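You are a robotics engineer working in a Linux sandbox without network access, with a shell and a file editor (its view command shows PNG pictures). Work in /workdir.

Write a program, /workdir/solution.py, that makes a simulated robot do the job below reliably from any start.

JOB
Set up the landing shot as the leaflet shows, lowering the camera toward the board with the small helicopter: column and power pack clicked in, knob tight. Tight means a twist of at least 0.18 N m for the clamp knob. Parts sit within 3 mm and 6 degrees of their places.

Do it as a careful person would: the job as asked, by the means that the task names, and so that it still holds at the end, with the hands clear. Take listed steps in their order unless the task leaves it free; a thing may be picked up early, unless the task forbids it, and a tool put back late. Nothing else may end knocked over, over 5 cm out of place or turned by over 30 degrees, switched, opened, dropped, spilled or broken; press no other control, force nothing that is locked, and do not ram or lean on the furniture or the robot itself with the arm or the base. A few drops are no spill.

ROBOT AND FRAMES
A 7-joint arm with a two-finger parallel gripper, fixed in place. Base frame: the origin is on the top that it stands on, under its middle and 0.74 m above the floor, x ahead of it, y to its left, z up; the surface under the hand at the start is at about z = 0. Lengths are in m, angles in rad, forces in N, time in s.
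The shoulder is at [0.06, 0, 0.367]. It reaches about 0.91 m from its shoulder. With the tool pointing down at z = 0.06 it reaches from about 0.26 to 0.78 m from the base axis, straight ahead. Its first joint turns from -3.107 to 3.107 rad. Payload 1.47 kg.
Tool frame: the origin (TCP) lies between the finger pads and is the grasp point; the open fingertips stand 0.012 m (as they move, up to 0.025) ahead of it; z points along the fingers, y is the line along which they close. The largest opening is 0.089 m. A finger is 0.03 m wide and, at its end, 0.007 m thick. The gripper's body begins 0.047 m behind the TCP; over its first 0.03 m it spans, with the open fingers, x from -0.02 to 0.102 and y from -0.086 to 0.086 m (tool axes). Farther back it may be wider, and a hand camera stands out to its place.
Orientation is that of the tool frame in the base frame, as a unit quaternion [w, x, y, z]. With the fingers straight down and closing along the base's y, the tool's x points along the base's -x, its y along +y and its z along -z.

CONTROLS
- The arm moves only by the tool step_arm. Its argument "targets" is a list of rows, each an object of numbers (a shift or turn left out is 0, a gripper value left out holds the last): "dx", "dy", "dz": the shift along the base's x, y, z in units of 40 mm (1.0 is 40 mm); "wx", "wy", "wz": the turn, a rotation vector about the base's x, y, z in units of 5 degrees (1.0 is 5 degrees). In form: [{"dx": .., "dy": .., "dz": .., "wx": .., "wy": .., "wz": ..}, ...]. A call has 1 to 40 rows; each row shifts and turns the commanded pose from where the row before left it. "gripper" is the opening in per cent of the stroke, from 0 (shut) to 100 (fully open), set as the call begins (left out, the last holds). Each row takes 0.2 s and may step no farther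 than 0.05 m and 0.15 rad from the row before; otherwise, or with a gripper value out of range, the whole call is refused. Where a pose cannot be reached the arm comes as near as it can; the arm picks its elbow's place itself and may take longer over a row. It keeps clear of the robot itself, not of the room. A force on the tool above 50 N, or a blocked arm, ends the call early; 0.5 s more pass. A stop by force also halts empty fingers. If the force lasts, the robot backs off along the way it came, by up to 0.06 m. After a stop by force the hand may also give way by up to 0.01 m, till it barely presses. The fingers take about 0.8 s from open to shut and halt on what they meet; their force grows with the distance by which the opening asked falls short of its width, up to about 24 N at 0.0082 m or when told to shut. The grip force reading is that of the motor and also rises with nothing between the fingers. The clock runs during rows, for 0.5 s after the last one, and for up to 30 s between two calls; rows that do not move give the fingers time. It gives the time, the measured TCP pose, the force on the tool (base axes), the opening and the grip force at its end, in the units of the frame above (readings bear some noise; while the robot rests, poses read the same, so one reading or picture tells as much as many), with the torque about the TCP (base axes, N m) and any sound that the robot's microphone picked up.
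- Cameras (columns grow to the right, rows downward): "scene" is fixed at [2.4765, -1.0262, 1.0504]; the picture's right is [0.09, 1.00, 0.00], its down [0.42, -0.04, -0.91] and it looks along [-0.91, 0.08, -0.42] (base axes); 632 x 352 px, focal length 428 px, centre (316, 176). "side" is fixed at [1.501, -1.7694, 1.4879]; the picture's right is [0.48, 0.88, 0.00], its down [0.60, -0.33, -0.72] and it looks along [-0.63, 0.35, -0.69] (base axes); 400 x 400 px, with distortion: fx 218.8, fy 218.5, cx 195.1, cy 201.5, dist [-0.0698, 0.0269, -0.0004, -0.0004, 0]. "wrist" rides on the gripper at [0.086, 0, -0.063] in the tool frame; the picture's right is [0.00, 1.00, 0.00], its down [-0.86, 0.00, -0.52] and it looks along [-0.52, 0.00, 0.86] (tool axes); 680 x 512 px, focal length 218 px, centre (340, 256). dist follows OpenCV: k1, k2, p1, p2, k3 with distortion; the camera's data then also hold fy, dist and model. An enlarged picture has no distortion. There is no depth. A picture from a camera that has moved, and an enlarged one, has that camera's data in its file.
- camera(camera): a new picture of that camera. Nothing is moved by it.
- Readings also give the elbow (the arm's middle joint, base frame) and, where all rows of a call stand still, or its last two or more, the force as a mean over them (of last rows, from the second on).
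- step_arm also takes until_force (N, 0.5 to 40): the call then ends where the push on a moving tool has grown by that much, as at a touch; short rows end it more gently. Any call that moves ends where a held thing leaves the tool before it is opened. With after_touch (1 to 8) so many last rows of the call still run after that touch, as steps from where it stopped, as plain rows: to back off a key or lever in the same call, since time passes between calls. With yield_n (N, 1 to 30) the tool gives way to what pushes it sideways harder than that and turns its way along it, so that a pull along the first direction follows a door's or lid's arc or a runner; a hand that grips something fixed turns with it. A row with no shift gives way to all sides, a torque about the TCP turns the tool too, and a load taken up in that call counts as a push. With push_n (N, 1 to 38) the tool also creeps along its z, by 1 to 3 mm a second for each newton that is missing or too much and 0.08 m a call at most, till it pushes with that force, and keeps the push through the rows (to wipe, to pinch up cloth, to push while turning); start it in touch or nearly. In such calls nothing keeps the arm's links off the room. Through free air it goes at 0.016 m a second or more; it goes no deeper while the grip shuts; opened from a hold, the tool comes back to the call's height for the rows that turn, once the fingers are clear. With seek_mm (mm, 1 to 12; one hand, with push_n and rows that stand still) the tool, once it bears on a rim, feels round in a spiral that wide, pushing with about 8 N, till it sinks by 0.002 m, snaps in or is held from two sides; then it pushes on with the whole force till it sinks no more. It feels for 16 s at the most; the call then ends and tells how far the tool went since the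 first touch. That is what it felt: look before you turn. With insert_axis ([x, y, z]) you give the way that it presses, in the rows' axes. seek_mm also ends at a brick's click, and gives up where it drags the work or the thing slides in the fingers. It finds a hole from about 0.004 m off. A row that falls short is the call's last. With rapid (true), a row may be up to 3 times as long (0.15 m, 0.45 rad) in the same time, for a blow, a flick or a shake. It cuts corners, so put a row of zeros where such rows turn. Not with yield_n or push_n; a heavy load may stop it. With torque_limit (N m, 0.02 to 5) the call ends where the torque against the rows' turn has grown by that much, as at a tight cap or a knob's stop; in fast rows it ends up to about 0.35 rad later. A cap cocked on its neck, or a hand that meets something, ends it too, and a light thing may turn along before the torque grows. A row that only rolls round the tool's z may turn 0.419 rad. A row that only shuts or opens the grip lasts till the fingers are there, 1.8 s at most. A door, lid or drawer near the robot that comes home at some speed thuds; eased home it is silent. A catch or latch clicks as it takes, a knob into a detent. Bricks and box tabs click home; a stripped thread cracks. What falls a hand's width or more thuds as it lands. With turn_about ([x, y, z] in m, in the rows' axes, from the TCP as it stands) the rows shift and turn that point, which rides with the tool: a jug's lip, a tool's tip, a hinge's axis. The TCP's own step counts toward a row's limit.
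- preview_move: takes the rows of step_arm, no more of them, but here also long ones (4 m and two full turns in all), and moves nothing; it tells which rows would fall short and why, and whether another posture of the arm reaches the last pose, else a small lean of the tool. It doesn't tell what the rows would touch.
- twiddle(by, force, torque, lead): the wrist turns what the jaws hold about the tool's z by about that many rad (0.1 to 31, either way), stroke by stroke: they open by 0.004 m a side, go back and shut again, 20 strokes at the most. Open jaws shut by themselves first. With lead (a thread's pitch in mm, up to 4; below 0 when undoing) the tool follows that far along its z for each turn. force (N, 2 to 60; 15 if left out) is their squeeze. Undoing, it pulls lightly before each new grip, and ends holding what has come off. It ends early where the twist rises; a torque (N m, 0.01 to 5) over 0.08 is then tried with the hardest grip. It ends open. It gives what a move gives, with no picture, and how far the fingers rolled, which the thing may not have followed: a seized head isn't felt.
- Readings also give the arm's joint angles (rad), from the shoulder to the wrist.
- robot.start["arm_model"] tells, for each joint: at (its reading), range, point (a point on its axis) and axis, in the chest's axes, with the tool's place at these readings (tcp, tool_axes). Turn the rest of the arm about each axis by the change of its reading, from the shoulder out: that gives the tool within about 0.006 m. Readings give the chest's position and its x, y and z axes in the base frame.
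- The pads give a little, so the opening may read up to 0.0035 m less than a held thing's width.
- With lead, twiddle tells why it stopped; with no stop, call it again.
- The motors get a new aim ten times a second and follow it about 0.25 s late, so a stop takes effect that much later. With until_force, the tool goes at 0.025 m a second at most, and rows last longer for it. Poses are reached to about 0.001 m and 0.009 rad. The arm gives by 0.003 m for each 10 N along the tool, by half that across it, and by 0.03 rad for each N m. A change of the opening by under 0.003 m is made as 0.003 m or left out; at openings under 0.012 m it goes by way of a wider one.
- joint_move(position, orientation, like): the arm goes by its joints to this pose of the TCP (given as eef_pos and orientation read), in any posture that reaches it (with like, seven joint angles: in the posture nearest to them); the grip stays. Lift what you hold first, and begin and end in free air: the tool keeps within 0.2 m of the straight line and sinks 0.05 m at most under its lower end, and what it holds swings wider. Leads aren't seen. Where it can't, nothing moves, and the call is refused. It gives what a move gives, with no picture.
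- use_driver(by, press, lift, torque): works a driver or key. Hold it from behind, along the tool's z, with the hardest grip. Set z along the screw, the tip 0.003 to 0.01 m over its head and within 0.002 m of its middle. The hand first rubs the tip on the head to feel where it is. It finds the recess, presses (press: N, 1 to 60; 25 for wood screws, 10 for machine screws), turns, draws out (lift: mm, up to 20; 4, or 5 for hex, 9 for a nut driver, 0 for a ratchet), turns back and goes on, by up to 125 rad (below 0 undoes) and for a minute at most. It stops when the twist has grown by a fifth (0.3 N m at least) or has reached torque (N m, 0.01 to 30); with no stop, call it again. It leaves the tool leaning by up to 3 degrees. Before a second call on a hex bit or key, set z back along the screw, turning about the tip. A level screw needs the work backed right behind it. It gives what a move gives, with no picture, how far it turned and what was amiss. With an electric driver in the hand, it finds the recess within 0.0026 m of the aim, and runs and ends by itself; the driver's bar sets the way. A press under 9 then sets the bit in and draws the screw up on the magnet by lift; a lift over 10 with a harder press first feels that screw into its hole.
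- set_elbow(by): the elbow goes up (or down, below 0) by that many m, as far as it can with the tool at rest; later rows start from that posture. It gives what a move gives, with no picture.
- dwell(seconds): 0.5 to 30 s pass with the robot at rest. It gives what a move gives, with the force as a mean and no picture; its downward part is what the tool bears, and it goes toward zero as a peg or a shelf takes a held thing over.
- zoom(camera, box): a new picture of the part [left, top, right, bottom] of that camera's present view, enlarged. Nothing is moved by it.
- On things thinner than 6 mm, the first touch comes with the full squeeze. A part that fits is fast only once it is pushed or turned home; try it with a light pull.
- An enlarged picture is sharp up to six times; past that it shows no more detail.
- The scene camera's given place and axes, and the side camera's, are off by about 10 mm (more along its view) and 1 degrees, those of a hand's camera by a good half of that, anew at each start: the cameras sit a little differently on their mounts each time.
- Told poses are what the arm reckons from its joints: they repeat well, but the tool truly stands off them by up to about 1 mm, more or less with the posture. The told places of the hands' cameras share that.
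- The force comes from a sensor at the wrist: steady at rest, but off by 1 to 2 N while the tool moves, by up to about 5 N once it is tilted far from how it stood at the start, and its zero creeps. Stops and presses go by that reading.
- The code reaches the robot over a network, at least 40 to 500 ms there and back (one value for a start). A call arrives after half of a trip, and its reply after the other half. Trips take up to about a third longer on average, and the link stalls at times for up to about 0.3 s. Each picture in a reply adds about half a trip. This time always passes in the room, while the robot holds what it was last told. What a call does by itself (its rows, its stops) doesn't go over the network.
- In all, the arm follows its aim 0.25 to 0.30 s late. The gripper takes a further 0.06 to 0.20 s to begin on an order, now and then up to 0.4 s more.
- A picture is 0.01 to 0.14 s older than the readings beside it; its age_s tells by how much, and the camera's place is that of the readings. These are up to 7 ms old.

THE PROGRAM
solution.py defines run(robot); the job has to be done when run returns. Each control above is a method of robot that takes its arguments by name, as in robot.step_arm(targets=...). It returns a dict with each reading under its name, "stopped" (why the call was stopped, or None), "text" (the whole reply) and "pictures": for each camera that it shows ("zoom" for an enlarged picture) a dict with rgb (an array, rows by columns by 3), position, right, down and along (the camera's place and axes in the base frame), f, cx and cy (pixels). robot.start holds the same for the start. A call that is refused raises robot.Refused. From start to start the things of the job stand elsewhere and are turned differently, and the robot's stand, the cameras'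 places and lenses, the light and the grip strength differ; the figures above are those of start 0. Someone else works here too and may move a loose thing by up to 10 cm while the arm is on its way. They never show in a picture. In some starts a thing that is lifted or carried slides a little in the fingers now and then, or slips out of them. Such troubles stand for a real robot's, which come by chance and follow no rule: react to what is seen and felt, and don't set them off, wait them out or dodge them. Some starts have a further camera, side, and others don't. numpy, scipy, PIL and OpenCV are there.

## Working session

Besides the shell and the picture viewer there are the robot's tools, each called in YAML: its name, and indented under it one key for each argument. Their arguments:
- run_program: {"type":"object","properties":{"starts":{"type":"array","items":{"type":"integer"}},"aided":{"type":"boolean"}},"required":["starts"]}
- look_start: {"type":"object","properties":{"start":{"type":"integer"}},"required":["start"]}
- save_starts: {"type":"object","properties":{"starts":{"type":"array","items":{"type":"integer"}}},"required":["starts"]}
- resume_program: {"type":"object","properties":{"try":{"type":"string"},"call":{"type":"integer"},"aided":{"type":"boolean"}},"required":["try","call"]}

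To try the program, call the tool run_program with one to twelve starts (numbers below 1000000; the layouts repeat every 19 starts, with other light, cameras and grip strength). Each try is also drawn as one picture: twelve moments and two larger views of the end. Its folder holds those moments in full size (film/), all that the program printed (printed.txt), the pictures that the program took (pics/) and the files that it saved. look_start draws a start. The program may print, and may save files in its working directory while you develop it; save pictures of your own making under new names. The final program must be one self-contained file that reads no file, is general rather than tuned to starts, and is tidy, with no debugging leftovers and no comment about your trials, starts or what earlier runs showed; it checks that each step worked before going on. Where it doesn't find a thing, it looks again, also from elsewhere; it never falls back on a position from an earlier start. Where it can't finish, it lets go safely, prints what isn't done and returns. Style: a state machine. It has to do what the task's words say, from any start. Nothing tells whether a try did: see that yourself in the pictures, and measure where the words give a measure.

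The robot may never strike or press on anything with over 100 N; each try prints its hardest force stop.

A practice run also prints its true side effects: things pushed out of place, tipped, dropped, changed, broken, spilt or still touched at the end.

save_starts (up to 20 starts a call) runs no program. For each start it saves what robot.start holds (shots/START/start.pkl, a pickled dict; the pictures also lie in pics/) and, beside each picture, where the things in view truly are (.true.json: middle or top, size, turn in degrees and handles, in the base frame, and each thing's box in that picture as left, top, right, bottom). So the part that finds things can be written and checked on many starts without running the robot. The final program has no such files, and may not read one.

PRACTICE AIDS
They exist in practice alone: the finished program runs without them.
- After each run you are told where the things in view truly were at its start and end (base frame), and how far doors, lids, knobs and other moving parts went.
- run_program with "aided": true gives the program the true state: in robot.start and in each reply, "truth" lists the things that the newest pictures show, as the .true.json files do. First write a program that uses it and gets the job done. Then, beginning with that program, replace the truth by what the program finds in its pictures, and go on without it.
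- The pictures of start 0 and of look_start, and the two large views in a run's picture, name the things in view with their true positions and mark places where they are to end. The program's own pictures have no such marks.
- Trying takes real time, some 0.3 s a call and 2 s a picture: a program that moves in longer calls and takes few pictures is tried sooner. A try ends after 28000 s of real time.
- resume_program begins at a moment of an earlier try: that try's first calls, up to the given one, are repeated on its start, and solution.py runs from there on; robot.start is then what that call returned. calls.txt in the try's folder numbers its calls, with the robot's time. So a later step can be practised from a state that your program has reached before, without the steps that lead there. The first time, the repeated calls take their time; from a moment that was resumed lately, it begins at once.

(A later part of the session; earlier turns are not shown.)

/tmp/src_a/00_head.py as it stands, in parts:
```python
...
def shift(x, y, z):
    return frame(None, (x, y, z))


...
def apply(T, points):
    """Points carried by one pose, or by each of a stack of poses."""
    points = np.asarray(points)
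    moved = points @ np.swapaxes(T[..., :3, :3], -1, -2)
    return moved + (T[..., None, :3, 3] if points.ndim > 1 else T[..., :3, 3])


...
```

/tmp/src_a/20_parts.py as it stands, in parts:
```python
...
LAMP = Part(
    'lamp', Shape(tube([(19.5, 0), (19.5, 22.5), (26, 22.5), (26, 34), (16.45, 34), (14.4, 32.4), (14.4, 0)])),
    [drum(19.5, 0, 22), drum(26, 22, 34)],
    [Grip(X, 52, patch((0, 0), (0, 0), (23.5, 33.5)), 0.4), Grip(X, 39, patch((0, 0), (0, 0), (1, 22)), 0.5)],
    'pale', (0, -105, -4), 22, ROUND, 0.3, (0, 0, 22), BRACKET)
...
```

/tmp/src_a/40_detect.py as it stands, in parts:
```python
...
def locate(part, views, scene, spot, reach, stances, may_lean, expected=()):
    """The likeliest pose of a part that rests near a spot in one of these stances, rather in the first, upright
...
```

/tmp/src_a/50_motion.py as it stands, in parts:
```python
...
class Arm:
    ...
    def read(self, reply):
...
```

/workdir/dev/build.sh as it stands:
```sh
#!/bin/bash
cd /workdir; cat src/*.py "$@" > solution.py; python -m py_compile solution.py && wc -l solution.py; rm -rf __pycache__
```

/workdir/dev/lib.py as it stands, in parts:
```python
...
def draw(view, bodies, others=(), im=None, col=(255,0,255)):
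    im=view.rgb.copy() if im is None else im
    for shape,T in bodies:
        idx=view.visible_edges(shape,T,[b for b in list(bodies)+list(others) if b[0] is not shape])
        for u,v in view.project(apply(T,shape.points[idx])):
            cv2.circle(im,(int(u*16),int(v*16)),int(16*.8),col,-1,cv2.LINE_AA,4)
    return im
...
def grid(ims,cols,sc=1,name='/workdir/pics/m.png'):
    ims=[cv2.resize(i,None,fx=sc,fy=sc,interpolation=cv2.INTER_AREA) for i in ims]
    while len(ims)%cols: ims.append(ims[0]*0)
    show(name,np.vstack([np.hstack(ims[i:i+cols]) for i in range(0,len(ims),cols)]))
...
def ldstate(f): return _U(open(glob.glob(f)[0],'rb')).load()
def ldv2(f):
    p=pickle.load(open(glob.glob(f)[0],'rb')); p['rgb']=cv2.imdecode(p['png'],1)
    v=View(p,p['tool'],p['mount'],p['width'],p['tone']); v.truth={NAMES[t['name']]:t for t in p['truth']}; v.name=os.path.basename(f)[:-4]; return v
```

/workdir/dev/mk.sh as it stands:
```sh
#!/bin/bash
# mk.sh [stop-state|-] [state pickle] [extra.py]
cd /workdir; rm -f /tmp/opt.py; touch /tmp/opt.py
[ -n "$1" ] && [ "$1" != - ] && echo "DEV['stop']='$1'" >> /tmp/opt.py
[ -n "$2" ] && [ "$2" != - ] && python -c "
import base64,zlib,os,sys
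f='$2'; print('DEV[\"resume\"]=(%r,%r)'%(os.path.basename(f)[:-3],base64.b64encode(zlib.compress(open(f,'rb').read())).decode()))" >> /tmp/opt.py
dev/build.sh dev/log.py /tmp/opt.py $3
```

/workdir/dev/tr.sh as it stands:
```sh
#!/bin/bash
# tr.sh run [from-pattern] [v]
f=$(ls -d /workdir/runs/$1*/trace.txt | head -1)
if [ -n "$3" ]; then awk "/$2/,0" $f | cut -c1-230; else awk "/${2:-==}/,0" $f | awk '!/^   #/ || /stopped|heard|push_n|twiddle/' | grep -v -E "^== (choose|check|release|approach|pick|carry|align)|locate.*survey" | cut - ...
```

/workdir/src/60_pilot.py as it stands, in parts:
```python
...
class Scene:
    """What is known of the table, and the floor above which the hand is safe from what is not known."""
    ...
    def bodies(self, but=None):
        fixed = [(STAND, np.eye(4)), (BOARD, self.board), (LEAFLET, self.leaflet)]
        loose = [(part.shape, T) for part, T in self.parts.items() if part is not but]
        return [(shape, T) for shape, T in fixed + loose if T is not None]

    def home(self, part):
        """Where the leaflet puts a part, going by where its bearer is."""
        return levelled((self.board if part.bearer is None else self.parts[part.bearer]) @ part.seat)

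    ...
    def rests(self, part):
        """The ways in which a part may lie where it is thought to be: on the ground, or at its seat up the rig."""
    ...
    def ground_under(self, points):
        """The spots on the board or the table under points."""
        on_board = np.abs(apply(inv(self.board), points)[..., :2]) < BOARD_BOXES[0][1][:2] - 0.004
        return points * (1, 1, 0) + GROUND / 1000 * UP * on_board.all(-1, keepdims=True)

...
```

```bash
cd /workdir && dev/tr.sh 062 | head -70; dev/mk.sh - runs/059_start7/s282_choose_knob.pk
```

```text
  locate v003_choose_knob knob 0.65 err [-0.6 -0.3  0.2] tilt 13/14
== plan_knob t 396.1 call 241 cpu 14
== make_room_knob t 396.1 call 241 cpu 18
== drag_knob t 396.1 call 241 cpu 37
   #247 step_arm 5 [ 0.   0.  -9.8] {'until_force': 3} -> [397.6 312.7  65.6] F [-0.2 -0.1  0.2] T [ 40. -20.  40.] w 0.0 stopped in row 4: touch
  left 1.5
   #248 step_arm 16 [-41.6  17.2   0. ] {'push_n': 5, 'insert_axis': [0, 0, -1], 'until_force': 10} -> [356.4 329.8  48.2] F [-0.6  0.2  0. ] T [-10. -80.   0.] w 0.0 
  locate v006_choose_knob knob 0.43 err [-1.4  0.5 -1. ] tilt 13/20
== plan_knob t 454.6 call 259 cpu 40
== make_room_knob t 454.6 call 259 cpu 42
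== drag_knob t 454.6 call 259 cpu 58
   #265 step_arm 6 [  0.    0.  -10.1] {'until_force': 3} -> [381.7 314.2  62.4] F [-0.4 -0.6  0.1] T [ 50. -50.  80.] w 0.0 stopped in row 3: touch
  left 3.9
   #266 step_arm 9 [-17.7  17.7   0. ] {'push_n': 5, 'insert_axis': [0, 0, -1], 'until_force': 10} -> [364.  332.5  52.6] F [-0.3 -0.2 -0.5] T [ 40. -80.  50.] w 0.0 
  locate v009_choose_knob knob 0.69 err [0.2 0.2 0.7] tilt 14/18
== plan_knob t 504.6 call 277 cpu 61
== make_room_knob t 504.6 call 277 cpu 63
== drag_knob t 504.6 call 277 cpu 79
   #284 step_arm 5 [ 0.   0.  -9.8] {'until_force': 3} -> [382.4 317.2  61.4] F [-0.2 -0.2  0. ] T [ 30. -10.  50.] w 0.0 stopped in row 3: touch
  left 2.0
   #285 step_arm 9 [-25.   0.   0.] {'push_n': 5, 'insert_axis': [0, 0, -1], 'until_force': 10} -> [356.6 317.   53.5] F [0.  0.1 0. ] T [ 10. -10.  10.] w 0.0 
  locate v012_choose_knob knob 0.74 err [-0.7  0.3  0.3] tilt 14/15
== plan_knob t 556.0 call 297 cpu 82
== make_room_knob t 556.0 call 297 cpu 84
== plan_helicopter t 556.0 call 297 cpu 109
  locate v014_approach_helicopter helicopter 0.91 err [ 0.6 -1.9 -0.1] -179.3
  locate v015_pick_helicopter helicopter 0.89 err [-0.1 -1.5 -0.7] 0.5
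  held v016_carry_helicopter sup [0.63] 0.63 2 change [ 0.   0.8 -0.2] [ 0.2 -0.   0.1] err [-0.2 -1.5 -0.6] -0.4
== set_down_helicopter t 614.1 call 317 cpu 113
  held v017_set_down_helicopter sup [0.62] 0.63 2 change [-0.1 -0.1  0.2] [-0.   0.1  0. ] err [-0.3 -0.2  1. ] 
   #320 step_arm 18 [  0.    0.  -35.1] {'until_force': 3} -> [520.3  25.1  31.6] F [0.3 0.  0.5] T [10.  0. 30.] w 29.9 stopped in row 17: touch
  left 1.5
  locate v020_choose_helicopter helicopter 0.7 err [ 0.1 -0.2  0.6] tilt 101/101
== plan_knob t 634.2 call 329 cpu 123
  locate v022_approach_knob knob 1.3 err [-0.9 -1.5  0.4] tilt 14/15
  locate v023_pick_knob knob 1.3 err [-1.5 -0.8  0.5] tilt 14/15
  held v024_carry_knob sup [0.89] 0.9 2 change [ 0.2 -0.1  0.1] [-0.4  0.3 -0.1] err [-0.8 -0.9  1.1] 
   REFUSED it found no way there; nothing moved {'position': [0.08191915564204524, 0.4731668545710796, 0.13322421094324638], 'orientation': [-0.3816107072078154, 0.12128622347097535, 0.915094832116021
== set_down_knob t 676.6 call 347 cpu 129
  held v025_set_down_knob sup [0.91] 0.92 2 change [ 0.  -0.  -0.1] [-0.  0.  0.] err [ 0.9 -0.7  0.4] -140.9
   #350 step_arm 18 [  0.    0.  -34.9] {'until_force': 3} -> [ 82.2 473.9  38. ] F [0.2 0.2 0.7] T [-50. -60.  40.] w 31.7 stopped in row 18: touch
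  left 0.6
  locate v028_choose_knob knob 0.81 err [0.1 0.1 0.4] -140.7
== plan_knob t 704.7 call 363 cpu 131
  locate v030_approach_knob knob 1.33 err [-0.1 -0.5  0.4] 40.6
  locate v031_pick_knob knob 1.29 err [-0.7  0.   0.4] 42.2
  held v032_carry_knob sup [0.81] 0.84 2 change [-0.5  0.2 -0.1] [-0.2 -0.5 -0. ] err [-1.1 -0.3 -0.1] 40.0
  held v033_align_knob sup [0.81] 0.83 2 change [-0.  -0.  -0.1] [1.1 0.2 0. ] err [-0.   1.1  0.2] 40.0
  seat v033_align_knob sup 0.81 change [ 0.6 -0.  -0.2] 0.4
  held v034_align_knob sup [0.87] 0.88 2 change [ 0.1 -0.1  0.1] [-0.1  0.   0. ] err [-1.   1.2  0.5] 40.0
  seat v034_align_knob sup 0.82 change [ 0.4 -0.1 -0.1] 0.4
== seat_knob t 728.7 call 381 cpu 132
   #382 step_arm 11 [  0.    0.  -20.2] {'until_force': 5} -> [419.9 370.2 215.9] F [-0.1  1.3  0.3] T [ 90. -10.  40.] w 31.2 stopped in row 11: touch
  left -0.9
== tighten_knob t 731.7 call 382 cpu 132
   #383 twiddle 0 [0 0 0] {'by': 20, 'force': 15, 'torque': 0.26, 'lead': 1.25} -> [420.2 370.6 212.2] F [-0.1  0.3  0.4] T [-50. -40.  20.] w 47.3 fingers rolled: 16.406 | strokes: 6
   #384 twiddle 0 [0 0 0] {'by': 20, 'force': 15, 'torque': 0.26, 'lead': 1.25} -> [419.7 370.2 209.1] F [-0.  -0.   0.4] T [-10. -60.  20.] w 47.3 fingers rolled: 15.708 | strokes: 6
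   #385 twiddle 0 [0 0 0] {'by': 20, 'force': 15, 'torque': 0.26, 'lead': 1.25} -> [419.6 370.2 208.1] F [-0.1  0.1  0.3] T [-10. -10.  20.] w 47.3 fingers rolled: 5.411 | strokes: 4 | stopped: the tw
  seat v035_check_knob sup 0.78 change [ 0.4  1.1 -0.1] 0.0
  seat v036_check_knob sup 0.69 change [1.  1.6 0.2] -0.3
  seat v037_check_knob sup 0.63 change [ 1.2  0.8 -0.1] -0.0
  seat v038_check_knob sup 0.66 change [ 1.2  0.6 -0.2] -1.4
  placed bracket 0.72 off [0.1 0.1 0.3] [ 0.2  0.1 -0.4] err [-0.3 -0.4  1.4] -0.3 tilt 0
  placed knob 0.76 off [-0.8 -0.2 -0.6] [0.  0.2 0.3] err [-0.7 -0.7  1. ] -141.0 tilt 0
== plan_helicopter t 901.9 call 393 cpu 133
  locate v040_approach_helicopter helicopter 0.89 err [-1.  -0.2  0.5] tilt 100/101
  locate v041_pick_helicopter helicopter 0.96 err [-0.5 -0.1  0.8] tilt 100/101
  held v042_carry_helicopter sup [0.63] 0.64 2 change [-0.1 -0.1  1. ] [-0.1  0.4 -0.1] err [-0.9  0.1  0.7] 
  held v043_align_helicopter sup [0.66] 0.66 2 change [-0.   0.2 -0.1] [ 0.2 -0.   0.1] err [-0.5 -1.5 -0.5] 0.3
  seat v043_align_helicopter sup 0.87 change [ 0.3 -1.2 -1.2] 0.0
2285 solution.py
```

resume_program:
  try: "059_start7"
  call: 282
  aided: true

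```text
start 7: the program ran to its end; ended at 696 s after 131 calls; force stops 0; side effects: ls knob on the floor; picture: runs/063_start7/film.png
truly, at the start (base frame, m): black boulder middle [0.254, 0.114, 0.015], turned 44.0 degrees; white boulder middle [0.105, 0.245, 0.015], turned 46.0 degrees; small helicopter middle [0.135, 0.408, 0.035], turned 104.0 degrees; camera bracket middle [0.7, 0.375, 0.009], turned -103.0 degrees; ring lamp middle [0.641, 0.173, 0.017], turned -87.0 degrees; descent camera middle [0.772, 0.276, 0.038], turned 111.0 degrees; column middle [0.328, 0.422, 0.015], turned 9.0 degrees; clamp knob middle [0.553, 0.147, 0.009], turned 93.0 degrees; power pack middle [0.785, 0.043, 0.01], turned -94.0 degrees; camera rig leaflet middle [0.47, 0.564, 0.133], turned 0.0 degrees
truly, at the end (base frame, m): black boulder middle [0.384, 0.25, 0.033], turned 0.0 degrees; white boulder middle [0.558, 0.305, 0.033], turned -1.0 degrees; small helicopter middle [0.47, 0.265, 0.053], turned 0.0 degrees; camera bracket middle [0.47, 0.311, 0.164], turned 0.0 degrees; ring lamp middle [0.641, 0.173, 0.017], turned -87.0 degrees; descent camera middle [0.772, 0.276, 0.038], turned 111.0 degrees; column middle [0.47, 0.37, 0.104], turned 180.0 degrees; power pack middle [0.785, 0.043, 0.01], turned -94.0 degrees
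The knob does not show.
The knob does not show.
The knob does not show.
Not done: knob, lamp, camera, power pack
end t 696.1 calls 413 cpu 29 troubles 2
```

```bash
cd /workdir && dev/tr.sh 063 | head -40; dev/tr.sh 062 | sed -n 1,3p;  grep -n -E "trouble|Trouble|recover|approach:|pick:|carry:|align:" runs/062_start15/trace.txt | head; cat runs/062_start15/printed.txt | head; ls runs/063_start7 | head -30
```

```text
  locate v003_choose_knob knob 0.04 err [-965.8   70.2  733. ] tilt 0/90
== survey_knob t 527.5 call 293 cpu 15
== survey_knob t 583.4 call 333 cpu 19
== survey_knob t 637.7 call 372 cpu 24
== give_up_knob t 696.1 call 413 cpu 29
  locate v003_choose_knob knob 0.65 err [-0.6 -0.3  0.2] tilt 13/14
== plan_knob t 396.1 call 241 cpu 14
== make_room_knob t 396.1 call 241 cpu 18
The landing shot is set up.
end t 1185.1 calls 567 cpu 232 troubles 2
calls.txt
film
film.png
pics
printed.txt
s282_choose_knob.pk
s293_survey_knob.pk
s333_survey_knob.pk
s372_survey_knob.pk
s413_give_up_knob.pk
solution.py
trace.txt
v001_choose_knob.pkl
v002_choose_knob.pkl
v003_choose_knob.pkl
v004_survey_knob.pkl
v005_survey_knob.pkl
v006_survey_knob.pkl
v007_survey_knob.pkl
v008_survey_knob.pkl
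v009_survey_knob.pkl
v010_survey_knob.pkl
v011_survey_knob.pkl
v012_survey_knob.pkl
v013_survey_knob.pkl
v014_survey_knob.pkl
v015_survey_knob.pkl
v016_survey_knob.pkl
v017_survey_knob.pkl
v018_survey_knob.pkl
```

```bash
cd /workdir && cat dev/lib.py | head -80; ls runs/059_start5 | grep -E "v10[2-8]|s.*(survey|recover).*lamp" ; grep -n -B2 -A6 "v106" runs/059_start5/trace.txt | cut -c1-200
```

```text
import glob as _g
for _f in sorted(_g.glob('/workdir/src/*.py')): exec(compile(open(_f).read(),_f,'exec'))
import pickle, json, glob, time, sys, os
np.set_printoptions(precision=4,suppress=True,linewidth=200)
def show(name,rgb): cv2.imwrite(name,np.ascontiguousarray(rgb[...,::-1]))
def draw(view, bodies, others=(), im=None, col=(255,0,255)):
    im=view.rgb.copy() if im is None else im
    for shape,T in bodies:
        idx=view.visible_edges(shape,T,[b for b in list(bodies)+list(others) if b[0] is not shape])
        for u,v in view.project(apply(T,shape.points[idx])):
            cv2.circle(im,(int(u*16),int(v*16)),int(16*.8),col,-1,cv2.LINE_AA,4)
    return im
def label(im,s):
    im=np.ascontiguousarray(im); cv2.putText(im,str(s),(4,22),0,.7,(0,0,0),4); cv2.putText(im,str(s),(4,22),0,.7,(255,255,0),2); return im
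def grid(ims,cols,sc=1,name='/workdir/pics/m.png'):
    ims=[cv2.resize(i,None,fx=sc,fy=sc,interpolation=cv2.INTER_AREA) for i in ims]
    while len(ims)%cols: ims.append(ims[0]*0)
    show(name,np.vstack([np.hstack(ims[i:i+cols]) for i in range(0,len(ims),cols)]))
def start_of(s): return pickle.load(open(f'/workdir/shots/{s}/start.pkl','rb'))
def truth_of(s):
    T={}
    for f in glob.glob(f'/workdir/shots/{s}/pics/*.true.json'):
        for t in json.load(open(f))['things']: T[t['name']]=t
    return T
class FakeRobot:
    def __init__(s,st): s.start=st
def ldv(f,mount=None):
    p=pickle.load(open(f,'rb')); p['rgb']=cv2.imdecode(p['png'],1)
    v=View(p,p['tool'],p['mount'] if mount is None else mount,p['width']); v.p=p
    tr=p.get('truth') or []
    if isinstance(tr,dict): tr=tr['things']
    v.truth={t['name']:t for t in tr}
    return v
NAMES={'black boulder':BLACK_BOULDER,'white boulder':WHITE_BOULDER,'small helicopter':HELICOPTER,'column':COLUMN,'camera bracket':BRACKET,'clamp knob':KNOB,'ring lamp':LAMP,'descent camera':CAMERA,'power pack':PACK}
def true_pose(t):
    p=NAMES[t['name']]; R=turn(0,0,np.radians(t['yaw']))
    if t['tilt']>45: R=R@(turn(0,np.radians(t['tilt']),0) if p is COLUMN else turn(-np.radians(t['tilt']),0,0))
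    mid=p.shape.middle*[1,1,1] if 'boulder' not in p.name else np.array([0,0,.015])
    return frame(R,t['centre'])@shift(*-mid)
class _U(pickle.Unpickler):
    def persistent_load(s,n): return next(p for p in PARTS if p.name==n)
def ldstate(f): return _U(open(glob.glob(f)[0],'rb')).load()
def ldv2(f):
    p=pickle.load(open(glob.glob(f)[0],'rb')); p['rgb']=cv2.imdecode(p['png'],1)
    v=View(p,p['tool'],p['mount'],p['width'],p['tone']); v.truth={NAMES[t['name']]:t for t in p['truth']}; v.name=os.path.basename(f)[:-4]; return v
s332_recover_lamp.pk
s333_survey_lamp.pk
s405_survey_lamp.pk
s481_survey_lamp.pk
v102_pick_lamp.jpg
v102_pick_lamp.pkl
v103_carry_lamp.jpg
v103_carry_lamp.pkl
v104_survey_lamp.pkl
v105_survey_lamp.pkl
v106_survey_lamp.pkl
v107_survey_lamp.pkl
v108_survey_lamp.pkl
420-   #336 swing [ 410.6 -305.3  283.2] [-0.9, 0.39, 0.0, 1.68, 0.36, 1.56, -1.52] off 0.01
421-   #338 swing [ 494.3 -283.8  298.2] [-0.73, 0.52, -0.06, 1.45, 0.44, 1.62, 2.27] off 0.06
422:  locate v106_survey_lamp lamp 0.2 err [  4.3 -10.5  16.3] tilt 90/35
423-   #340 swing [ 271. -407.  214.] [-1.44, 0.51, 0.02, 1.83, 0.68, 1.47, -1.74] off 0.02
424-  locate v108_survey_lamp lamp 0.05 err [-268.4 -320.6 -168. ] tilt 0/35
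425-  locate v109_survey_lamp lamp 0.3 err [ -19.3   -4.  -143.9] tilt 73/35
426-   #344 swing [ 584.9 -346.3  323.1] [-0.46, 0.44, -0.04, 1.52, -0.28, 1.06, -0.38] off 0.04
427-  locate v111_survey_lamp lamp 0.24 err [-242.    80.3 -156.6] tilt 85/35
428-  locate v112_survey_lamp lamp 0.07 err [-214.1 -327.7 -168. ] tilt 0/35
```

```bash
cd /workdir && cat > dev/t33.py <<'E'
exec(open('/workdir/dev/lib.py').read())
st=ldstate('runs/059_start5/s333_survey_lamp.pk'); print(st.keys() if isinstance(st,dict) else type(st))
sc=Scene(); d=st['scene'] if 'scene' in st else st
vars(sc).update(d if isinstance(d,dict) else vars(d))
views=[ldv2('runs/059_start5/v%d_*.pkl'%k) for k in (104,105,106)]
part=LAMP
sc.parts[part]=old=sc.home(part)@shift(0,0,part.depth)
spot=sc.ground_under(apply(old,part.balance)); t=time.time()
T,rated=locate(part,views,sc,spot,.02,[shift(*-spot)@old,*sc.rests(part)],True,[])
print(rated,time.time()-t,apply(T,part.shape.middle),np.degrees(np.arccos(T[2,2])),views[0].truth[part])
grid([draw(v,[(part.shape,T)],sc.bodies(part)) for v in views],3,.7)
E
python dev/t33.py; sed -n 1,158p src/40_detect.py
```

```text
dict_keys(['job', 'scene', 'pilot', 'arm'])
0.6156372306880441 7.3881800174713135 [ 0.4453 -0.2138  0.1857] 34.58054379759897 {'name': 'ring lamp', 'centre': [0.445, -0.213, 0.185], 'size': [0.052, 0.052, 0.034], 'yaw': 75.0, 'tilt': 35, 'foot_top_z': [0.152, 0.218]}


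# ---------------------------------------------------------- finding things
def patches(mask):
    """The pixels (column, row) of each connected patch of a mask, the largest first."""
    _, labels, stats, _ = cv2.connectedComponentsWithStats(mask.astype(np.uint8))
    for label in 1 + np.argsort(-stats[1:, cv2.CC_STAT_AREA]):
        if stats[label, cv2.CC_STAT_AREA] >= 16:
            yield np.argwhere(labels == label)[:, ::-1]


def thinned(mask, size):
    return cv2.morphologyEx(mask.astype(np.uint8), cv2.MORPH_OPEN, np.ones((size, size), np.uint8)) > 0


def sweep(shape, stance, arc, view, spot, reach, others=(), colour=None, step=0.003, keep=3):
    """Slide a shape in a stance about a spot and turn it through an arc; gives the distinct poses in
    which its edges best meet those in the view, and among them those next to its colour."""
    scale = min(1., 1.6 * view.pixel_size(spot) / step)
    small = cv2.resize(view.smooth, None, fx=scale, fy=scale, interpolation=cv2.INTER_AREA)
    small = 2 * small - small.mean(2, keepdims=True)
    across, down = (cv2.Sobel(small, cv2.CV_32F, *order) / 8 for order in ((1, 0), (0, 1)))
    total = (across ** 2 + down ** 2).mean(2) + 0.03 ** 2
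    maps = np.array([(((np.cos(a) * across + np.sin(a) * down) ** 2).mean(2) / total) ** 2
                     for a in np.arange(8) * np.pi / 8])
    if colour is not None:
        near = cv2.resize(view.colours[colour].astype(np.float32), small.shape[1::-1], interpolation=cv2.INTER_AREA)
        maps *= 0.35 + 0.65 * cv2.dilate(near, np.ones((3, 3), np.uint8))
    maps = np.pad(maps, ((0, 0), (1, 1), (1, 1)))
    line = np.arange(-round(reach / step), round(reach / step) + 1) * step
    slides, found = np.array(list(itertools.product(line, line))), []
    for yaw in np.linspace(0, arc, max(1, round(arc * shape.radius / (1.5 * step))), endpoint=False):
        T = flat(*spot[:2], yaw, spot[2]) @ stance
        idx = view.visible_edges(shape, T, others)
        idx = idx[::1 + len(idx) // 130]
        if len(idx) > 15:
            points = apply(T, shape.points[idx])
            uv = view.project(points)
            tangent = view.project(points + 1e-4 * shape.along[idx] @ T[:3, :3].T) - uv
            bins = np.round(np.arctan2(-tangent[:, 0], tangent[:, 1]) * 8 / np.pi).astype(int) % 8
            rates = np.stack([view.project(points + 0.01 * axis) - uv for axis in np.eye(3)[:2]], 1) / 0.01
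            cells = np.clip(scale * (uv[:, None] + slides @ rates + 0.5) + 1, 0, np.array(small.shape[1::-1]) + 1)
            score = maps[bins[:, None], cells[..., 1].astype(int), cells[..., 0].astype(int)].mean(0)
            found.append((score.max(), shift(*slides[score.argmax()], 0) @ T))
    best = []
    for _, T in sorted(found, key=lambda entry: -entry[0]):
        if len(best) < keep and all(norm(rotation_between(T, other)) > 0.4 for other in best):
            best.append(T)
    return best


def find_board(view):
    """The middle of the largest sand-coloured patch within reach, and the board's pose if it shows well."""
    for pixels in itertools.islice(patches(thinned(view.colours['sand'], 3)), 4):
        (x, y), (a, b), _ = cv2.minAreaRect(view.on_level(pixels, FLOOR / 1000)[:, :2].astype(np.float32))
        if np.hypot(x, y) < 1 and 0.08 < min(a, b) and max(a, b) < 0.45:
            spot = np.array([x, y, 0.])
            return spot, place_board(view, spot)
    return None, None


def place_board(view, spot):
    """The board's pose as it appears in a view, or None."""
    pose, support = best_fit(fit(BOARD, T, [view], np.array([0.02] * 3 + [0.03] * 3), 0.015)
                             for T in sweep(BOARD, np.eye(4), 2 * np.pi, view, spot, 0.05, step=0.008))
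    return pose if support > 0.62 else None


def fit_leaflet(view, board):
    """Poses that the leaflet may have behind the board, each with the share of its edges found."""
    behind = apply(board, (0, 0.25, 0))
    guesses = sweep(LEAFLET, flat(0, 0, yaw_of(board) - 0.5), 1., view, behind, 0.16, colour='pale', step=0.008)
    return [fit(LEAFLET, T, [view], on_table(0.02, 0.1), 0.02, blur=0.001) for T in guesses]


def label_contrast(view, T):
    """How much darker the place of the power pack's label is than the plain strip under it."""
    if apply(inv(T), view.pose[:3, 3])[1] > -0.04:
        return 0.
    shades = []
    for low in (14, 4):
        uv = view.project(apply(T, np.array(patch((-10, 10), (-10, -10), (low, low + 8))) / 1000))
        shade = cv2.remap(view.smooth[..., 0], uv[None].astype(np.float32), None, cv2.INTER_LINEAR)
        shades.append(np.percentile(shade, 90) - shade.mean())
    return float(np.clip(4 * (shades[0] - shades[1]), -0.3, 0.3))


def markings(part, T, views):
    """What the power pack's label adds to the rating of a pose, or the knob's countersink, whose edges are faint."""
    if part is PACK:
        return np.clip(sum(label_contrast(view, T @ twin) for twin in part.twins for view in views), -0.3, 0.3)
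    return 0.12 * (part is KNOB) * np.mean([apply(inv(T), view.pose[:3, 3])[2] < 0 for view in views])


def likeness(part, T, view, others):
    """How well a part is in sight, and the pixels of its colour fill its outline and end at it, from 0 to 1."""
    points = apply(T, part.spheres[:, :3])
    in_sight = view.contains(view.project(points)) & ~view.hidden(points, [view.hand, *others])
    rim = max(2, int(0.004 / view.pixel_size(T[:3, 3])))
    inside, masked = view.outline([(part.shape, T)]), view.outline([view.hand], 2)
    around = view.outline([(part.shape, T)], rim) & ~inside & ~masked & ~view.outline(others, rim // 2)
    inside &= ~masked
    if inside.sum() < 20:
        return 0.
    own = view.colours[part.colour]
    return (min(1., in_sight.mean() / 0.7) * min(1., own[inside].mean() / 0.35)
            * (1 - own[around].sum() / max(around.sum(), 1)))


def rating(part, T, support, views, others):
    """How well a pose of a part with this share of its edges found agrees with the views, from 0 to about 1."""
    return (support + markings(part, T, views)) * np.mean([likeness(part, T, view, others) for view in views])


def locate(part, views, scene, spot, reach, stances, may_lean, expected=()):
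    """The likeliest pose of a part that rests near a spot in one of these stances, rather in the first, upright
    or in an expected pose, and its rating. It may also lean from them, as when it has fallen on something."""
    best, others, play = (None, 0.), scene.bodies(part), part.shape.radius / 4
    for (k, stance), view in itertools.product(enumerate(stances), views[:2]):
        level = abs(stance[2, 2]) > 0.999
        resting = on_table(0.005, 0.2) + (0 if level else np.array([0, 0, 0.0005, 0.01, 0.01, 0]))
        priors = [(resting, 0.005, 0.04 * (k == 0 or stance[2, 2] > 0.999))]
        priors += [(np.repeat([play, 0.25], 3), play, -0.04)] * may_lean
        arc = 2 * np.pi / (part.folds if level else 1)
        guesses = sweep(part.shape, stance, arc, view, spot, reach, others, part.colour, keep=4 // len(views[:2]))
        for guess, (sigma, slack, bonus) in itertools.product([*guesses, *expected], priors):
            T, support = fit(part.shape, guess, views, sigma, slack, others)
            bonus += (support - 0.4) * (support > 0.55 and any(part.is_near(T, pose) for pose in expected))
            corners = apply(T, part.hull)
            sunk = max(0, (scene.ground_under(corners) - corners)[:, 2].max() - 0.0015)
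            rated = rating(part, T, support, views, others) + bonus - 20 * sunk
            if rated > best[1]:
                best = (T, rated)
    return best


def has_left(part, T, view, others):
    """Whether a view shows mostly bare ground and few of a part's edges where it is thought to be."""
    inside = view.outline([(part.shape, T)])
    shown = inside & ~view.outline([view.hand] + [body for body in others if body[0] is not BOARD], 2)
    if not view.contains(view.project(apply(T, part.shape.v))).all() or shown.sum() < max(40, 0.7 * inside.sum()):
        return False
    return ((view.colours['table'] | view.colours['sand'])[shown].mean() > 0.6
            and fit(part.shape, T, [view], on_table(0.002, 0.03), 0.003, others)[1] < 0.45)


def strangers(view, bodies, colour):
    """Spots where a patch of this colour lies on the table or the board, and none of the bodies accounts for it."""
    bodies = [(BOARD_TRIM if shape is BOARD else shape, T) for shape, T in bodies
              if shape is not BOARD or colour in ('pale', 'dark')]
    known = view.outline([view.hand], 4) | view.outline(bodies, 2)
    ground = view.colours['table'] | view.colours['sand']
    for pixels in patches(thinned(view.colours[colour] & ~known, 3)):
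        spots = view.on_level(pixels, 0.02)
        (left, top), (right, bottom) = np.maximum(pixels.min(0) - 14, 0), pixels.max(0) + 14
        if (0.018 < norm(np.ptp(spots, axis=0)) < 0.3 and norm(spots.mean(0)) < 1.05
                and ground[top:bottom, left:right].mean() > 0.25):
            yield spots.mean(0) * [1, 1, 0]
```

View /workdir/pics/m.png

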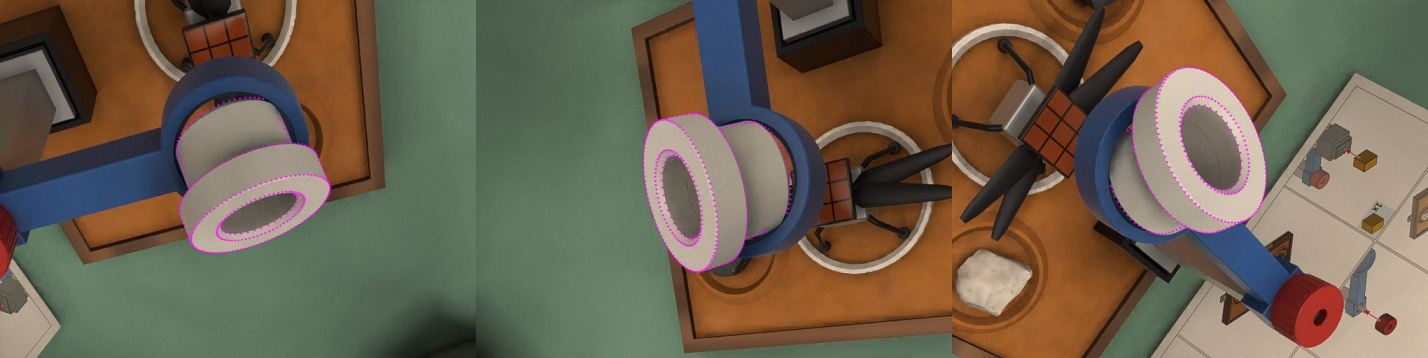

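```bash
cd /workdir && dev/build.sh && cp solution.py dev/final_candidate_3.py && python - <<'E'
import ast,re,collections
s=open('solution.py').read(); t=ast.parse(s)
names=set()
for n in ast.walk(t):
    if isinstance(n,(ast.FunctionDef,ast.ClassDef)): names.add(n.name)
    if isinstance(n,ast.Name) and isinstance(n.ctx,ast.Store): names.add(n.id)
    if isinstance(n,ast.Attribute) and isinstance(n.ctx,ast.Store): names.add(n.attr)
    if isinstance(n,ast.arg): names.add(n.arg)
print([n for n in names if len(re.findall(r'\b'+n+r'\b',s))<2])
for f in ast.walk(t):
    if isinstance(f,ast.FunctionDef):
        st={n.id for n in ast.walk(f) if isinstance(n,ast.Name) and isinstance(n.ctx,ast.Store)}|{n.arg for n in ast.walk(f) if isinstance(n,ast.arg)}
        ld={n.id for n in ast.walk(f) if isinstance(n,ast.Name) and isinstance(n.ctx,ast.Load)}
        if st-ld-{'_','self'}: print(f.name,st-ld-{'_','self'})
print(max(map(len,s.splitlines())), 'truth' in s, 'open(' in s)
E
```

```text
2164 solution.py
[]
120 False False
```

run_program:
  starts: [225,226,227,228,229,230,231,232,233,234,235,236]

```text
start 225: the program ran to its end; ended at 1008 s after 442 calls; force stops 0; side effects: none; picture: runs/064_start225/film.png
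truly, at the start (base frame, m): black boulder middle [0.602, 0.305, 0.015], turned -141.0 degrees; white boulder middle [0.601, 0.472, 0.015], turned -70.0 degrees; small helicopter middle [0.756, 0.347, 0.035], turned -97.0 degrees; camera bracket middle [0.38, -0.193, 0.009], turned 93.0 degrees; ring lamp middle [0.214, -0.205, 0.017], turned -113.0 degrees; descent camera middle [0.393, 0.38, 0.038], turned -38.0 degrees; column middle [0.656, 0.247, 0.086], turned -151.0 degrees; clamp knob middle [0.247, 0.199, 0.009], turned 49.0 degrees; power pack middle [0.155, 0.231, 0.01], turned -92.0 degrees; camera rig leaflet middle [0.639, -0.014, 0.133], turned -137.0 degrees
truly, at the end (base frame, m): black boulder middle [0.473, 0.26, 0.033], turned -135.0 degrees; white boulder middle [0.388, 0.097, 0.033], turned -136.0 degrees; small helicopter middle [0.421, 0.187, 0.053], turned 45.0 degrees; camera bracket middle [0.454, 0.155, 0.167], turned -135.0 degrees; ring lamp middle [0.422, 0.188, 0.171], turned -128.0 degrees; descent camera middle [0.422, 0.188, 0.194], turned -135.0 degrees; column middle [0.495, 0.113, 0.104], turned 135.0 degrees; clamp knob middle [0.495, 0.113, 0.185], turned -147.0 degrees; power pack middle [0.422, 0.188, 0.236], turned 44.0 degrees; camera rig leaflet middle [0.639, -0.014, 0.133], turned -137.0 degrees
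carry: the arm was stopped: the held thing left the tool; the commanded pose is now the measured one
seat: the column does not find its seat
The landing shot is set up.

start 226: the program ran to its end; ended at 1168 s after 487 calls; force stops 0; side effects: none; picture: runs/064_start226/film.png
truly, at the start (base frame, m): black boulder middle [0.313, 0.035, 0.015], turned 18.0 degrees; white boulder middle [0.179, 0.098, 0.015], turned 96.0 degrees; small helicopter middle [0.227, 0.214, 0.035], turned 9.0 degrees; camera bracket middle [0.777, 0.225, 0.009], turned -83.0 degrees; ring lamp middle [0.608, -0.017, 0.017], turned 24.0 degrees; descent camera middle [0.802, -0.028, 0.038], turned 21.0 degrees; column middle [0.291, 0.312, 0.015], turned 16.0 degrees; clamp knob middle [0.638, 0.065, 0.009], turned 179.0 degrees; power pack middle [0.691, 0.144, 0.01], turned 106.0 degrees; camera rig leaflet middle [0.48, 0.471, 0.133], turned 0.0 degrees
truly, at the end (base frame, m): black boulder middle [0.383, 0.15, 0.033], turned 0.0 degrees; white boulder middle [0.557, 0.205, 0.033], turned 3.0 degrees; small helicopter middle [0.471, 0.165, 0.053], turned 0.0 degrees; camera bracket middle [0.47, 0.211, 0.167], turned 0.0 degrees; ring lamp middle [0.471, 0.166, 0.171], turned 53.0 degrees; descent camera middle [0.471, 0.166, 0.194], turned 0.0 degrees; column middle [0.47, 0.27, 0.104], turned -180.0 degrees; clamp knob middle [0.47, 0.27, 0.185], turned -167.0 degrees; power pack middle [0.471, 0.166, 0.236], turned 180.0 degrees; camera rig leaflet middle [0.48, 0.472, 0.133], turned -1.0 degrees
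pick: the arm was stopped: stopped in row 3: the held thing left the tool; the commanded pose is now the measured one
pick: the arm was stopped: stopped in row 4: the held thing left the tool; the commanded pose is now the measured one
pick: the arm was stopped: stopped in row 4: the held thing left the tool; the commanded pose is now the measured one
pick: the arm was stopped: stopped in row 4: the held thing left the tool; the commanded pose is now the measured one
pick: the arm was stopped: stopped in row 8: the held thing left the tool; the commanded pose is now the measured one
pick: the arm was stopped: stopped in row 8: the held thing left the tool; the commanded pose is now the measured one
The landing shot is set up.

start 227: the program ran to its end; ended at 1161 s after 548 calls; force stops 0; side effects: none; picture: runs/064_start227/film.png
truly, at the start (base frame, m): black boulder middle [0.275, -0.013, 0.015], turned 52.0 degrees; white boulder middle [0.154, 0.009, 0.015], turned 74.0 degrees; small helicopter middle [0.199, 0.198, 0.035], turned -166.0 degrees; camera bracket middle [0.723, 0.305, 0.009], turned 94.0 degrees; ring lamp middle [0.483, -0.043, 0.017], turned -15.0 degrees; descent camera middle [0.817, 0.052, 0.038], turned 170.0 degrees; column middle [0.147, 0.343, 0.015], turned -88.0 degrees; clamp knob middle [0.438, 0.059, 0.009], turned -94.0 degrees; power pack middle [0.361, 0.331, 0.01], turned 169.0 degrees; camera rig leaflet middle [0.432, 0.47, 0.133], turned 0.0 degrees
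truly, at the end (base frame, m): black boulder middle [0.333, 0.15, 0.033], turned 0.0 degrees; white boulder middle [0.508, 0.204, 0.033], turned 0.0 degrees; small helicopter middle [0.421, 0.164, 0.053], turned -180.0 degrees; camera bracket middle [0.42, 0.211, 0.167], turned 0.0 degrees; ring lamp middle [0.42, 0.165, 0.171], turned 17.0 degrees; descent camera middle [0.42, 0.166, 0.194], turned 1.0 degrees; column middle [0.42, 0.27, 0.104], turned 180.0 degrees; clamp knob middle [0.42, 0.27, 0.185], turned 5.0 degrees; power pack middle [0.42, 0.165, 0.236], turned -180.0 degrees; camera rig leaflet middle [0.432, 0.47, 0.133], turned 0.0 degrees
carry: the arm was stopped: the held thing left the tool; the commanded pose is now the measured one
make_room: no way to grasp the power pack
The landing shot is set up.

start 228: the program ran to its end; ended at 718 s after 360 calls; force stops 0; side effects: none; picture: runs/064_start228/film.png
truly, at the start (base frame, m): black boulder middle [0.264, 0.121, 0.015], turned 32.0 degrees; small helicopter middle [0.52, 0.024, 0.035], turned 128.0 degrees; camera bracket middle [0.811, 0.166, 0.009], turned 110.0 degrees; ring lamp middle [0.717, -0.036, 0.017], turned -70.0 degrees; descent camera middle [0.818, -0.063, 0.038], turned 114.0 degrees; column middle [0.238, 0.257, 0.015], turned -33.0 degrees; clamp knob middle [0.628, 0.052, 0.009], turned -167.0 degrees; power pack middle [0.698, 0.245, 0.01], turned -92.0 degrees
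truly, at the end (base frame, m): black boulder middle [0.433, 0.15, 0.033], turned 0.0 degrees; white boulder middle [0.608, 0.204, 0.033], turned 0.0 degrees; small helicopter middle [0.52, 0.165, 0.053], turned 0.0 degrees; camera bracket middle [0.52, 0.211, 0.167], turned 0.0 degrees; ring lamp middle [0.52, 0.165, 0.171], turned -53.0 degrees; descent camera middle [0.521, 0.166, 0.194], turned -179.0 degrees; column middle [0.52, 0.27, 0.104], turned 180.0 degrees; clamp knob middle [0.52, 0.27, 0.185], turned -149.0 degrees; power pack middle [0.521, 0.166, 0.236], turned -180.0 degrees; camera rig leaflet middle [0.572, 0.437, 0.133], turned -1.0 degrees
The landing shot is set up.

start 229: the program ran to its end; ended at 688 s after 331 calls; force stops 0; side effects: none; picture: runs/064_start229/film.png
truly, at the start (base frame, m): black boulder middle [0.238, 0.651, 0.015], turned -82.0 degrees; white boulder middle [0.068, 0.678, 0.015], turned -50.0 degrees; small helicopter middle [0.314, 0.625, 0.035], turned 100.0 degrees; camera bracket middle [0.365, 0.145, 0.009], turned -6.0 degrees; ring lamp middle [0.271, 0.205, 0.017], turned -102.0 degrees; descent camera middle [0.089, 0.302, 0.038], turned -51.0 degrees; column middle [0.098, 0.536, 0.015], turned 54.0 degrees; clamp knob middle [0.235, 0.031, 0.009], turned -118.0 degrees; power pack middle [0.477, 0.21, 0.01], turned -63.0 degrees
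truly, at the end (base frame, m): black boulder middle [0.25, 0.517, 0.033], turned -91.0 degrees; white boulder middle [0.304, 0.342, 0.033], turned -89.0 degrees; small helicopter middle [0.265, 0.43, 0.053], turned 90.0 degrees; camera bracket middle [0.311, 0.43, 0.167], turned -90.0 degrees; ring lamp middle [0.265, 0.431, 0.171], turned -79.0 degrees; descent camera middle [0.265, 0.432, 0.194], turned -90.0 degrees; column middle [0.37, 0.43, 0.104], turned -90.0 degrees; clamp knob middle [0.37, 0.43, 0.185], turned 106.0 degrees; power pack middle [0.265, 0.432, 0.236], turned 89.0 degrees
The landing shot is set up.

start 230: the program ran to its end; ended at 839 s after 424 calls; force stops 0; side effects: none; picture: runs/064_start230/film.png
truly, at the start (base frame, m): black boulder middle [0.321, -0.074, 0.015], turned -19.0 degrees; white boulder middle [0.195, -0.058, 0.015], turned 33.0 degrees; small helicopter middle [0.398, -0.023, 0.035], turned 130.0 degrees; camera bracket middle [0.822, -0.262, 0.009], turned -43.0 degrees; ring lamp middle [0.536, -0.452, 0.017], turned 4.0 degrees; descent camera middle [0.365, -0.284, 0.038], turned -63.0 degrees; column middle [0.264, -0.235, 0.015], turned 73.0 degrees; clamp knob middle [0.665, -0.303, 0.009], turned -109.0 degrees; power pack middle [0.617, -0.156, 0.01], turned -45.0 degrees; camera rig leaflet middle [0.665, -0.012, 0.133], turned -46.0 degrees
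truly, at the end (base frame, m): black boulder middle [0.376, -0.165, 0.033], turned -44.0 degrees; white boulder middle [0.539, -0.25, 0.033], turned -44.0 degrees; small helicopter middle [0.449, -0.216, 0.053], turned 135.0 degrees; camera bracket middle [0.482, -0.183, 0.167], turned -45.0 degrees; ring lamp middle [0.45, -0.215, 0.171], turned 17.0 degrees; descent camera middle [0.45, -0.215, 0.194], turned -45.0 degrees; column middle [0.523, -0.141, 0.104], turned 135.0 degrees; clamp knob middle [0.523, -0.141, 0.185], turned 120.0 degrees; power pack middle [0.45, -0.215, 0.236], turned 134.0 degrees; camera rig leaflet middle [0.665, -0.012, 0.133], turned -46.0 degrees
The landing shot is set up.

start 231: the program ran to its end; ended at 783 s after 398 calls; force stops 0; side effects: none; picture: runs/064_start231/film.png
truly, at the start (base frame, m): black boulder middle [0.26, 0.067, 0.015], turned -11.0 degrees; white boulder middle [0.226, -0.011, 0.015], turned 47.0 degrees; small helicopter middle [0.249, 0.185, 0.035], turned 97.0 degrees; camera bracket middle [0.676, -0.005, 0.009], turned -169.0 degrees; ring lamp middle [0.696, 0.159, 0.017], turned 142.0 degrees; descent camera middle [0.595, 0.036, 0.038], turned 84.0 degrees; column middle [0.111, 0.277, 0.015], turned -157.0 degrees; clamp knob middle [0.374, -0.013, 0.009], turned -158.0 degrees; power pack middle [0.341, 0.048, 0.01], turned 12.0 degrees; camera rig leaflet middle [0.507, 0.443, 0.133], turned 1.0 degrees
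truly, at the end (base frame, m): black boulder middle [0.333, 0.15, 0.033], turned 0.0 degrees; white boulder middle [0.508, 0.205, 0.033], turned -1.0 degrees; small helicopter middle [0.42, 0.165, 0.053], turned 0.0 degrees; camera bracket middle [0.42, 0.211, 0.167], turned 0.0 degrees; ring lamp middle [0.421, 0.165, 0.171], turned 149.0 degrees; descent camera middle [0.421, 0.164, 0.194], turned -178.0 degrees; column middle [0.42, 0.27, 0.104], turned 0.0 degrees; clamp knob middle [0.42, 0.27, 0.185], turned -132.0 degrees; power pack middle [0.421, 0.164, 0.235], turned -178.0 degrees; camera rig leaflet middle [0.507, 0.443, 0.133], turned 1.0 degrees
The landing shot is set up.

start 232: the program ran to its end; ended at 793 s after 393 calls; force stops 0; side effects: none; picture: runs/064_start232/film.png
truly, at the start (base frame, m): black boulder middle [0.25, 0.105, 0.015], turned 46.0 degrees; white boulder middle [0.171, 0.1, 0.015], turned 83.0 degrees; small helicopter middle [0.287, 0.378, 0.035], turned -77.0 degrees; camera bracket middle [0.723, 0.335, 0.009], turned 92.0 degrees; ring lamp middle [0.722, 0.232, 0.017], turned 58.0 degrees; descent camera middle [0.659, 0.07, 0.038], turned -177.0 degrees; column middle [0.198, 0.28, 0.015], turned 10.0 degrees; clamp knob middle [0.65, 0.138, 0.009], turned -96.0 degrees; power pack middle [0.731, 0.412, 0.01], turned -174.0 degrees
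truly, at the end (base frame, m): black boulder middle [0.383, 0.25, 0.033], turned 1.0 degrees; white boulder middle [0.558, 0.305, 0.033], turned 2.0 degrees; small helicopter middle [0.471, 0.264, 0.053], turned 0.0 degrees; camera bracket middle [0.47, 0.311, 0.167], turned 0.0 degrees; ring lamp middle [0.471, 0.265, 0.171], turned 76.0 degrees; descent camera middle [0.471, 0.264, 0.194], turned -178.0 degrees; column middle [0.47, 0.37, 0.104], turned 180.0 degrees; clamp knob middle [0.47, 0.37, 0.185], turned -79.0 degrees; power pack middle [0.471, 0.264, 0.235], turned -178.0 degrees
pick: the arm was stopped: stopped in row 5: the held thing left the tool; the commanded pose is now the measured one
The landing shot is set up.

start 233: the program ran to its end; ended at 823 s after 391 calls; force stops 0; side effects: none; picture: runs/064_start233/film.png
truly, at the start (base frame, m): black boulder middle [0.199, -0.258, 0.015], turned 13.0 degrees; small helicopter middle [0.289, -0.09, 0.035], turned -47.0 degrees; camera bracket middle [0.808, -0.287, 0.009], turned -3.0 degrees; ring lamp middle [0.763, -0.43, 0.017], turned -48.0 degrees; descent camera middle [0.551, -0.448, 0.038], turned 154.0 degrees; column middle [0.373, 0.128, 0.015], turned -164.0 degrees; clamp knob middle [0.543, -0.36, 0.009], turned -23.0 degrees; power pack middle [0.35, -0.381, 0.01], turned -82.0 degrees; camera rig leaflet middle [0.66, -0.004, 0.133], turned -45.0 degrees
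truly, at the end (base frame, m): black boulder middle [0.376, -0.164, 0.033], turned -45.0 degrees; white boulder middle [0.539, -0.249, 0.033], turned -45.0 degrees; small helicopter middle [0.449, -0.215, 0.053], turned -45.0 degrees; camera bracket middle [0.482, -0.183, 0.167], turned -45.0 degrees; ring lamp middle [0.449, -0.216, 0.171], turned -171.0 degrees; descent camera middle [0.448, -0.216, 0.194], turned 136.0 degrees; column middle [0.523, -0.141, 0.104], turned 135.0 degrees; clamp knob middle [0.523, -0.141, 0.185], turned -28.0 degrees; power pack middle [0.448, -0.216, 0.235], turned 136.0 degrees
The landing shot is set up.

start 234: the program ran to its end; ended at 928 s after 388 calls; force stops 0; side effects: none; picture: runs/064_start234/film.png
truly, at the start (base frame, m): black boulder middle [0.379, -0.031, 0.015], turned 27.0 degrees; white boulder middle [0.169, -0.007, 0.015], turned 55.0 degrees; small helicopter middle [0.19, 0.195, 0.035], turned -26.0 degrees; camera bracket middle [0.762, 0.076, 0.009], turned -175.0 degrees; ring lamp middle [0.755, 0.203, 0.017], turned -157.0 degrees; descent camera middle [0.873, 0.205, 0.038], turned -85.0 degrees; column middle [0.456, 0.062, 0.015], turned 4.0 degrees; clamp knob middle [0.645, 0.001, 0.009], turned -96.0 degrees; power pack middle [0.64, 0.307, 0.01], turned -74.0 degrees; camera rig leaflet middle [0.47, 0.464, 0.133], turned 0.0 degrees
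truly, at the end (base frame, m): black boulder middle [0.383, 0.15, 0.033], turned 0.0 degrees; white boulder middle [0.557, 0.205, 0.033], turned -1.0 degrees; small helicopter middle [0.47, 0.165, 0.053], turned 0.0 degrees; camera bracket middle [0.47, 0.211, 0.167], turned 0.0 degrees; ring lamp middle [0.471, 0.165, 0.171], turned -149.0 degrees; descent camera middle [0.471, 0.165, 0.194], turned -180.0 degrees; column middle [0.47, 0.27, 0.104], turned 180.0 degrees; clamp knob middle [0.47, 0.27, 0.185], turned -73.0 degrees; power pack middle [0.471, 0.165, 0.236], turned 180.0 degrees; camera rig leaflet middle [0.47, 0.464, 0.133], turned 0.0 degrees
The landing shot is set up.

start 235: the program ran to its end; ended at 863 s after 381 calls; force stops 0; side effects: none; picture: runs/064_start235/film.png
truly, at the start (base frame, m): black boulder middle [0.254, 0.114, 0.015], turned 44.0 degrees; white boulder middle [0.105, 0.245, 0.015], turned 46.0 degrees; small helicopter middle [0.135, 0.408, 0.035], turned 104.0 degrees; camera bracket middle [0.7, 0.375, 0.009], turned -103.0 degrees; ring lamp middle [0.641, 0.173, 0.017], turned -87.0 degrees; descent camera middle [0.772, 0.276, 0.038], turned 111.0 degrees; column middle [0.328, 0.422, 0.015], turned 9.0 degrees; clamp knob middle [0.553, 0.147, 0.009], turned 93.0 degrees; power pack middle [0.785, 0.043, 0.01], turned -94.0 degrees; camera rig leaflet middle [0.47, 0.564, 0.133], turned 0.0 degrees
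truly, at the end (base frame, m): black boulder middle [0.383, 0.25, 0.033], turned 1.0 degrees; white boulder middle [0.557, 0.305, 0.033], turned -1.0 degrees; small helicopter middle [0.471, 0.265, 0.053], turned 0.0 degrees; camera bracket middle [0.47, 0.311, 0.167], turned 0.0 degrees; ring lamp middle [0.47, 0.265, 0.171], turned -70.0 degrees; descent camera middle [0.47, 0.264, 0.194], turned 1.0 degrees; column middle [0.47, 0.37, 0.104], turned 180.0 degrees; clamp knob middle [0.47, 0.37, 0.185], turned 106.0 degrees; power pack middle [0.47, 0.264, 0.235], turned -179.0 degrees
The landing shot is set up.

start 236: the program ran to its end; ended at 744 s after 340 calls; force stops 0; side effects: none; picture: runs/064_start236/film.png
truly, at the start (base frame, m): black boulder middle [0.272, 0.155, 0.015], turned -3.0 degrees; white boulder middle [0.263, 0.004, 0.015], turned 47.0 degrees; small helicopter middle [0.335, 0.331, 0.035], turned -64.0 degrees; camera bracket middle [0.829, 0.256, 0.009], turned 74.0 degrees; ring lamp middle [0.731, 0.091, 0.017], turned 44.0 degrees; descent camera middle [0.846, 0.08, 0.038], turned 76.0 degrees; column middle [0.414, 0.075, 0.015], turned -178.0 degrees; clamp knob middle [0.632, 0.038, 0.009], turned -179.0 degrees; power pack middle [0.72, 0.213, 0.01], turned 89.0 degrees; camera rig leaflet middle [0.52, 0.513, 0.133], turned 0.0 degrees
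truly, at the end (base frame, m): black boulder middle [0.433, 0.2, 0.033], turned 0.0 degrees; white boulder middle [0.608, 0.255, 0.033], turned 0.0 degrees; small helicopter middle [0.52, 0.215, 0.053], turned 180.0 degrees; camera bracket middle [0.52, 0.261, 0.167], turned 0.0 degrees; ring lamp middle [0.52, 0.215, 0.171], turned 65.0 degrees; descent camera middle [0.52, 0.215, 0.194], turned -1.0 degrees; column middle [0.52, 0.32, 0.104], turned 180.0 degrees; clamp knob middle [0.52, 0.32, 0.185], turned -161.0 degrees; power pack middle [0.52, 0.215, 0.235], turned 180.0 degrees; camera rig leaflet middle [0.52, 0.513, 0.133], turned 0.0 degrees
The landing shot is set up.
```

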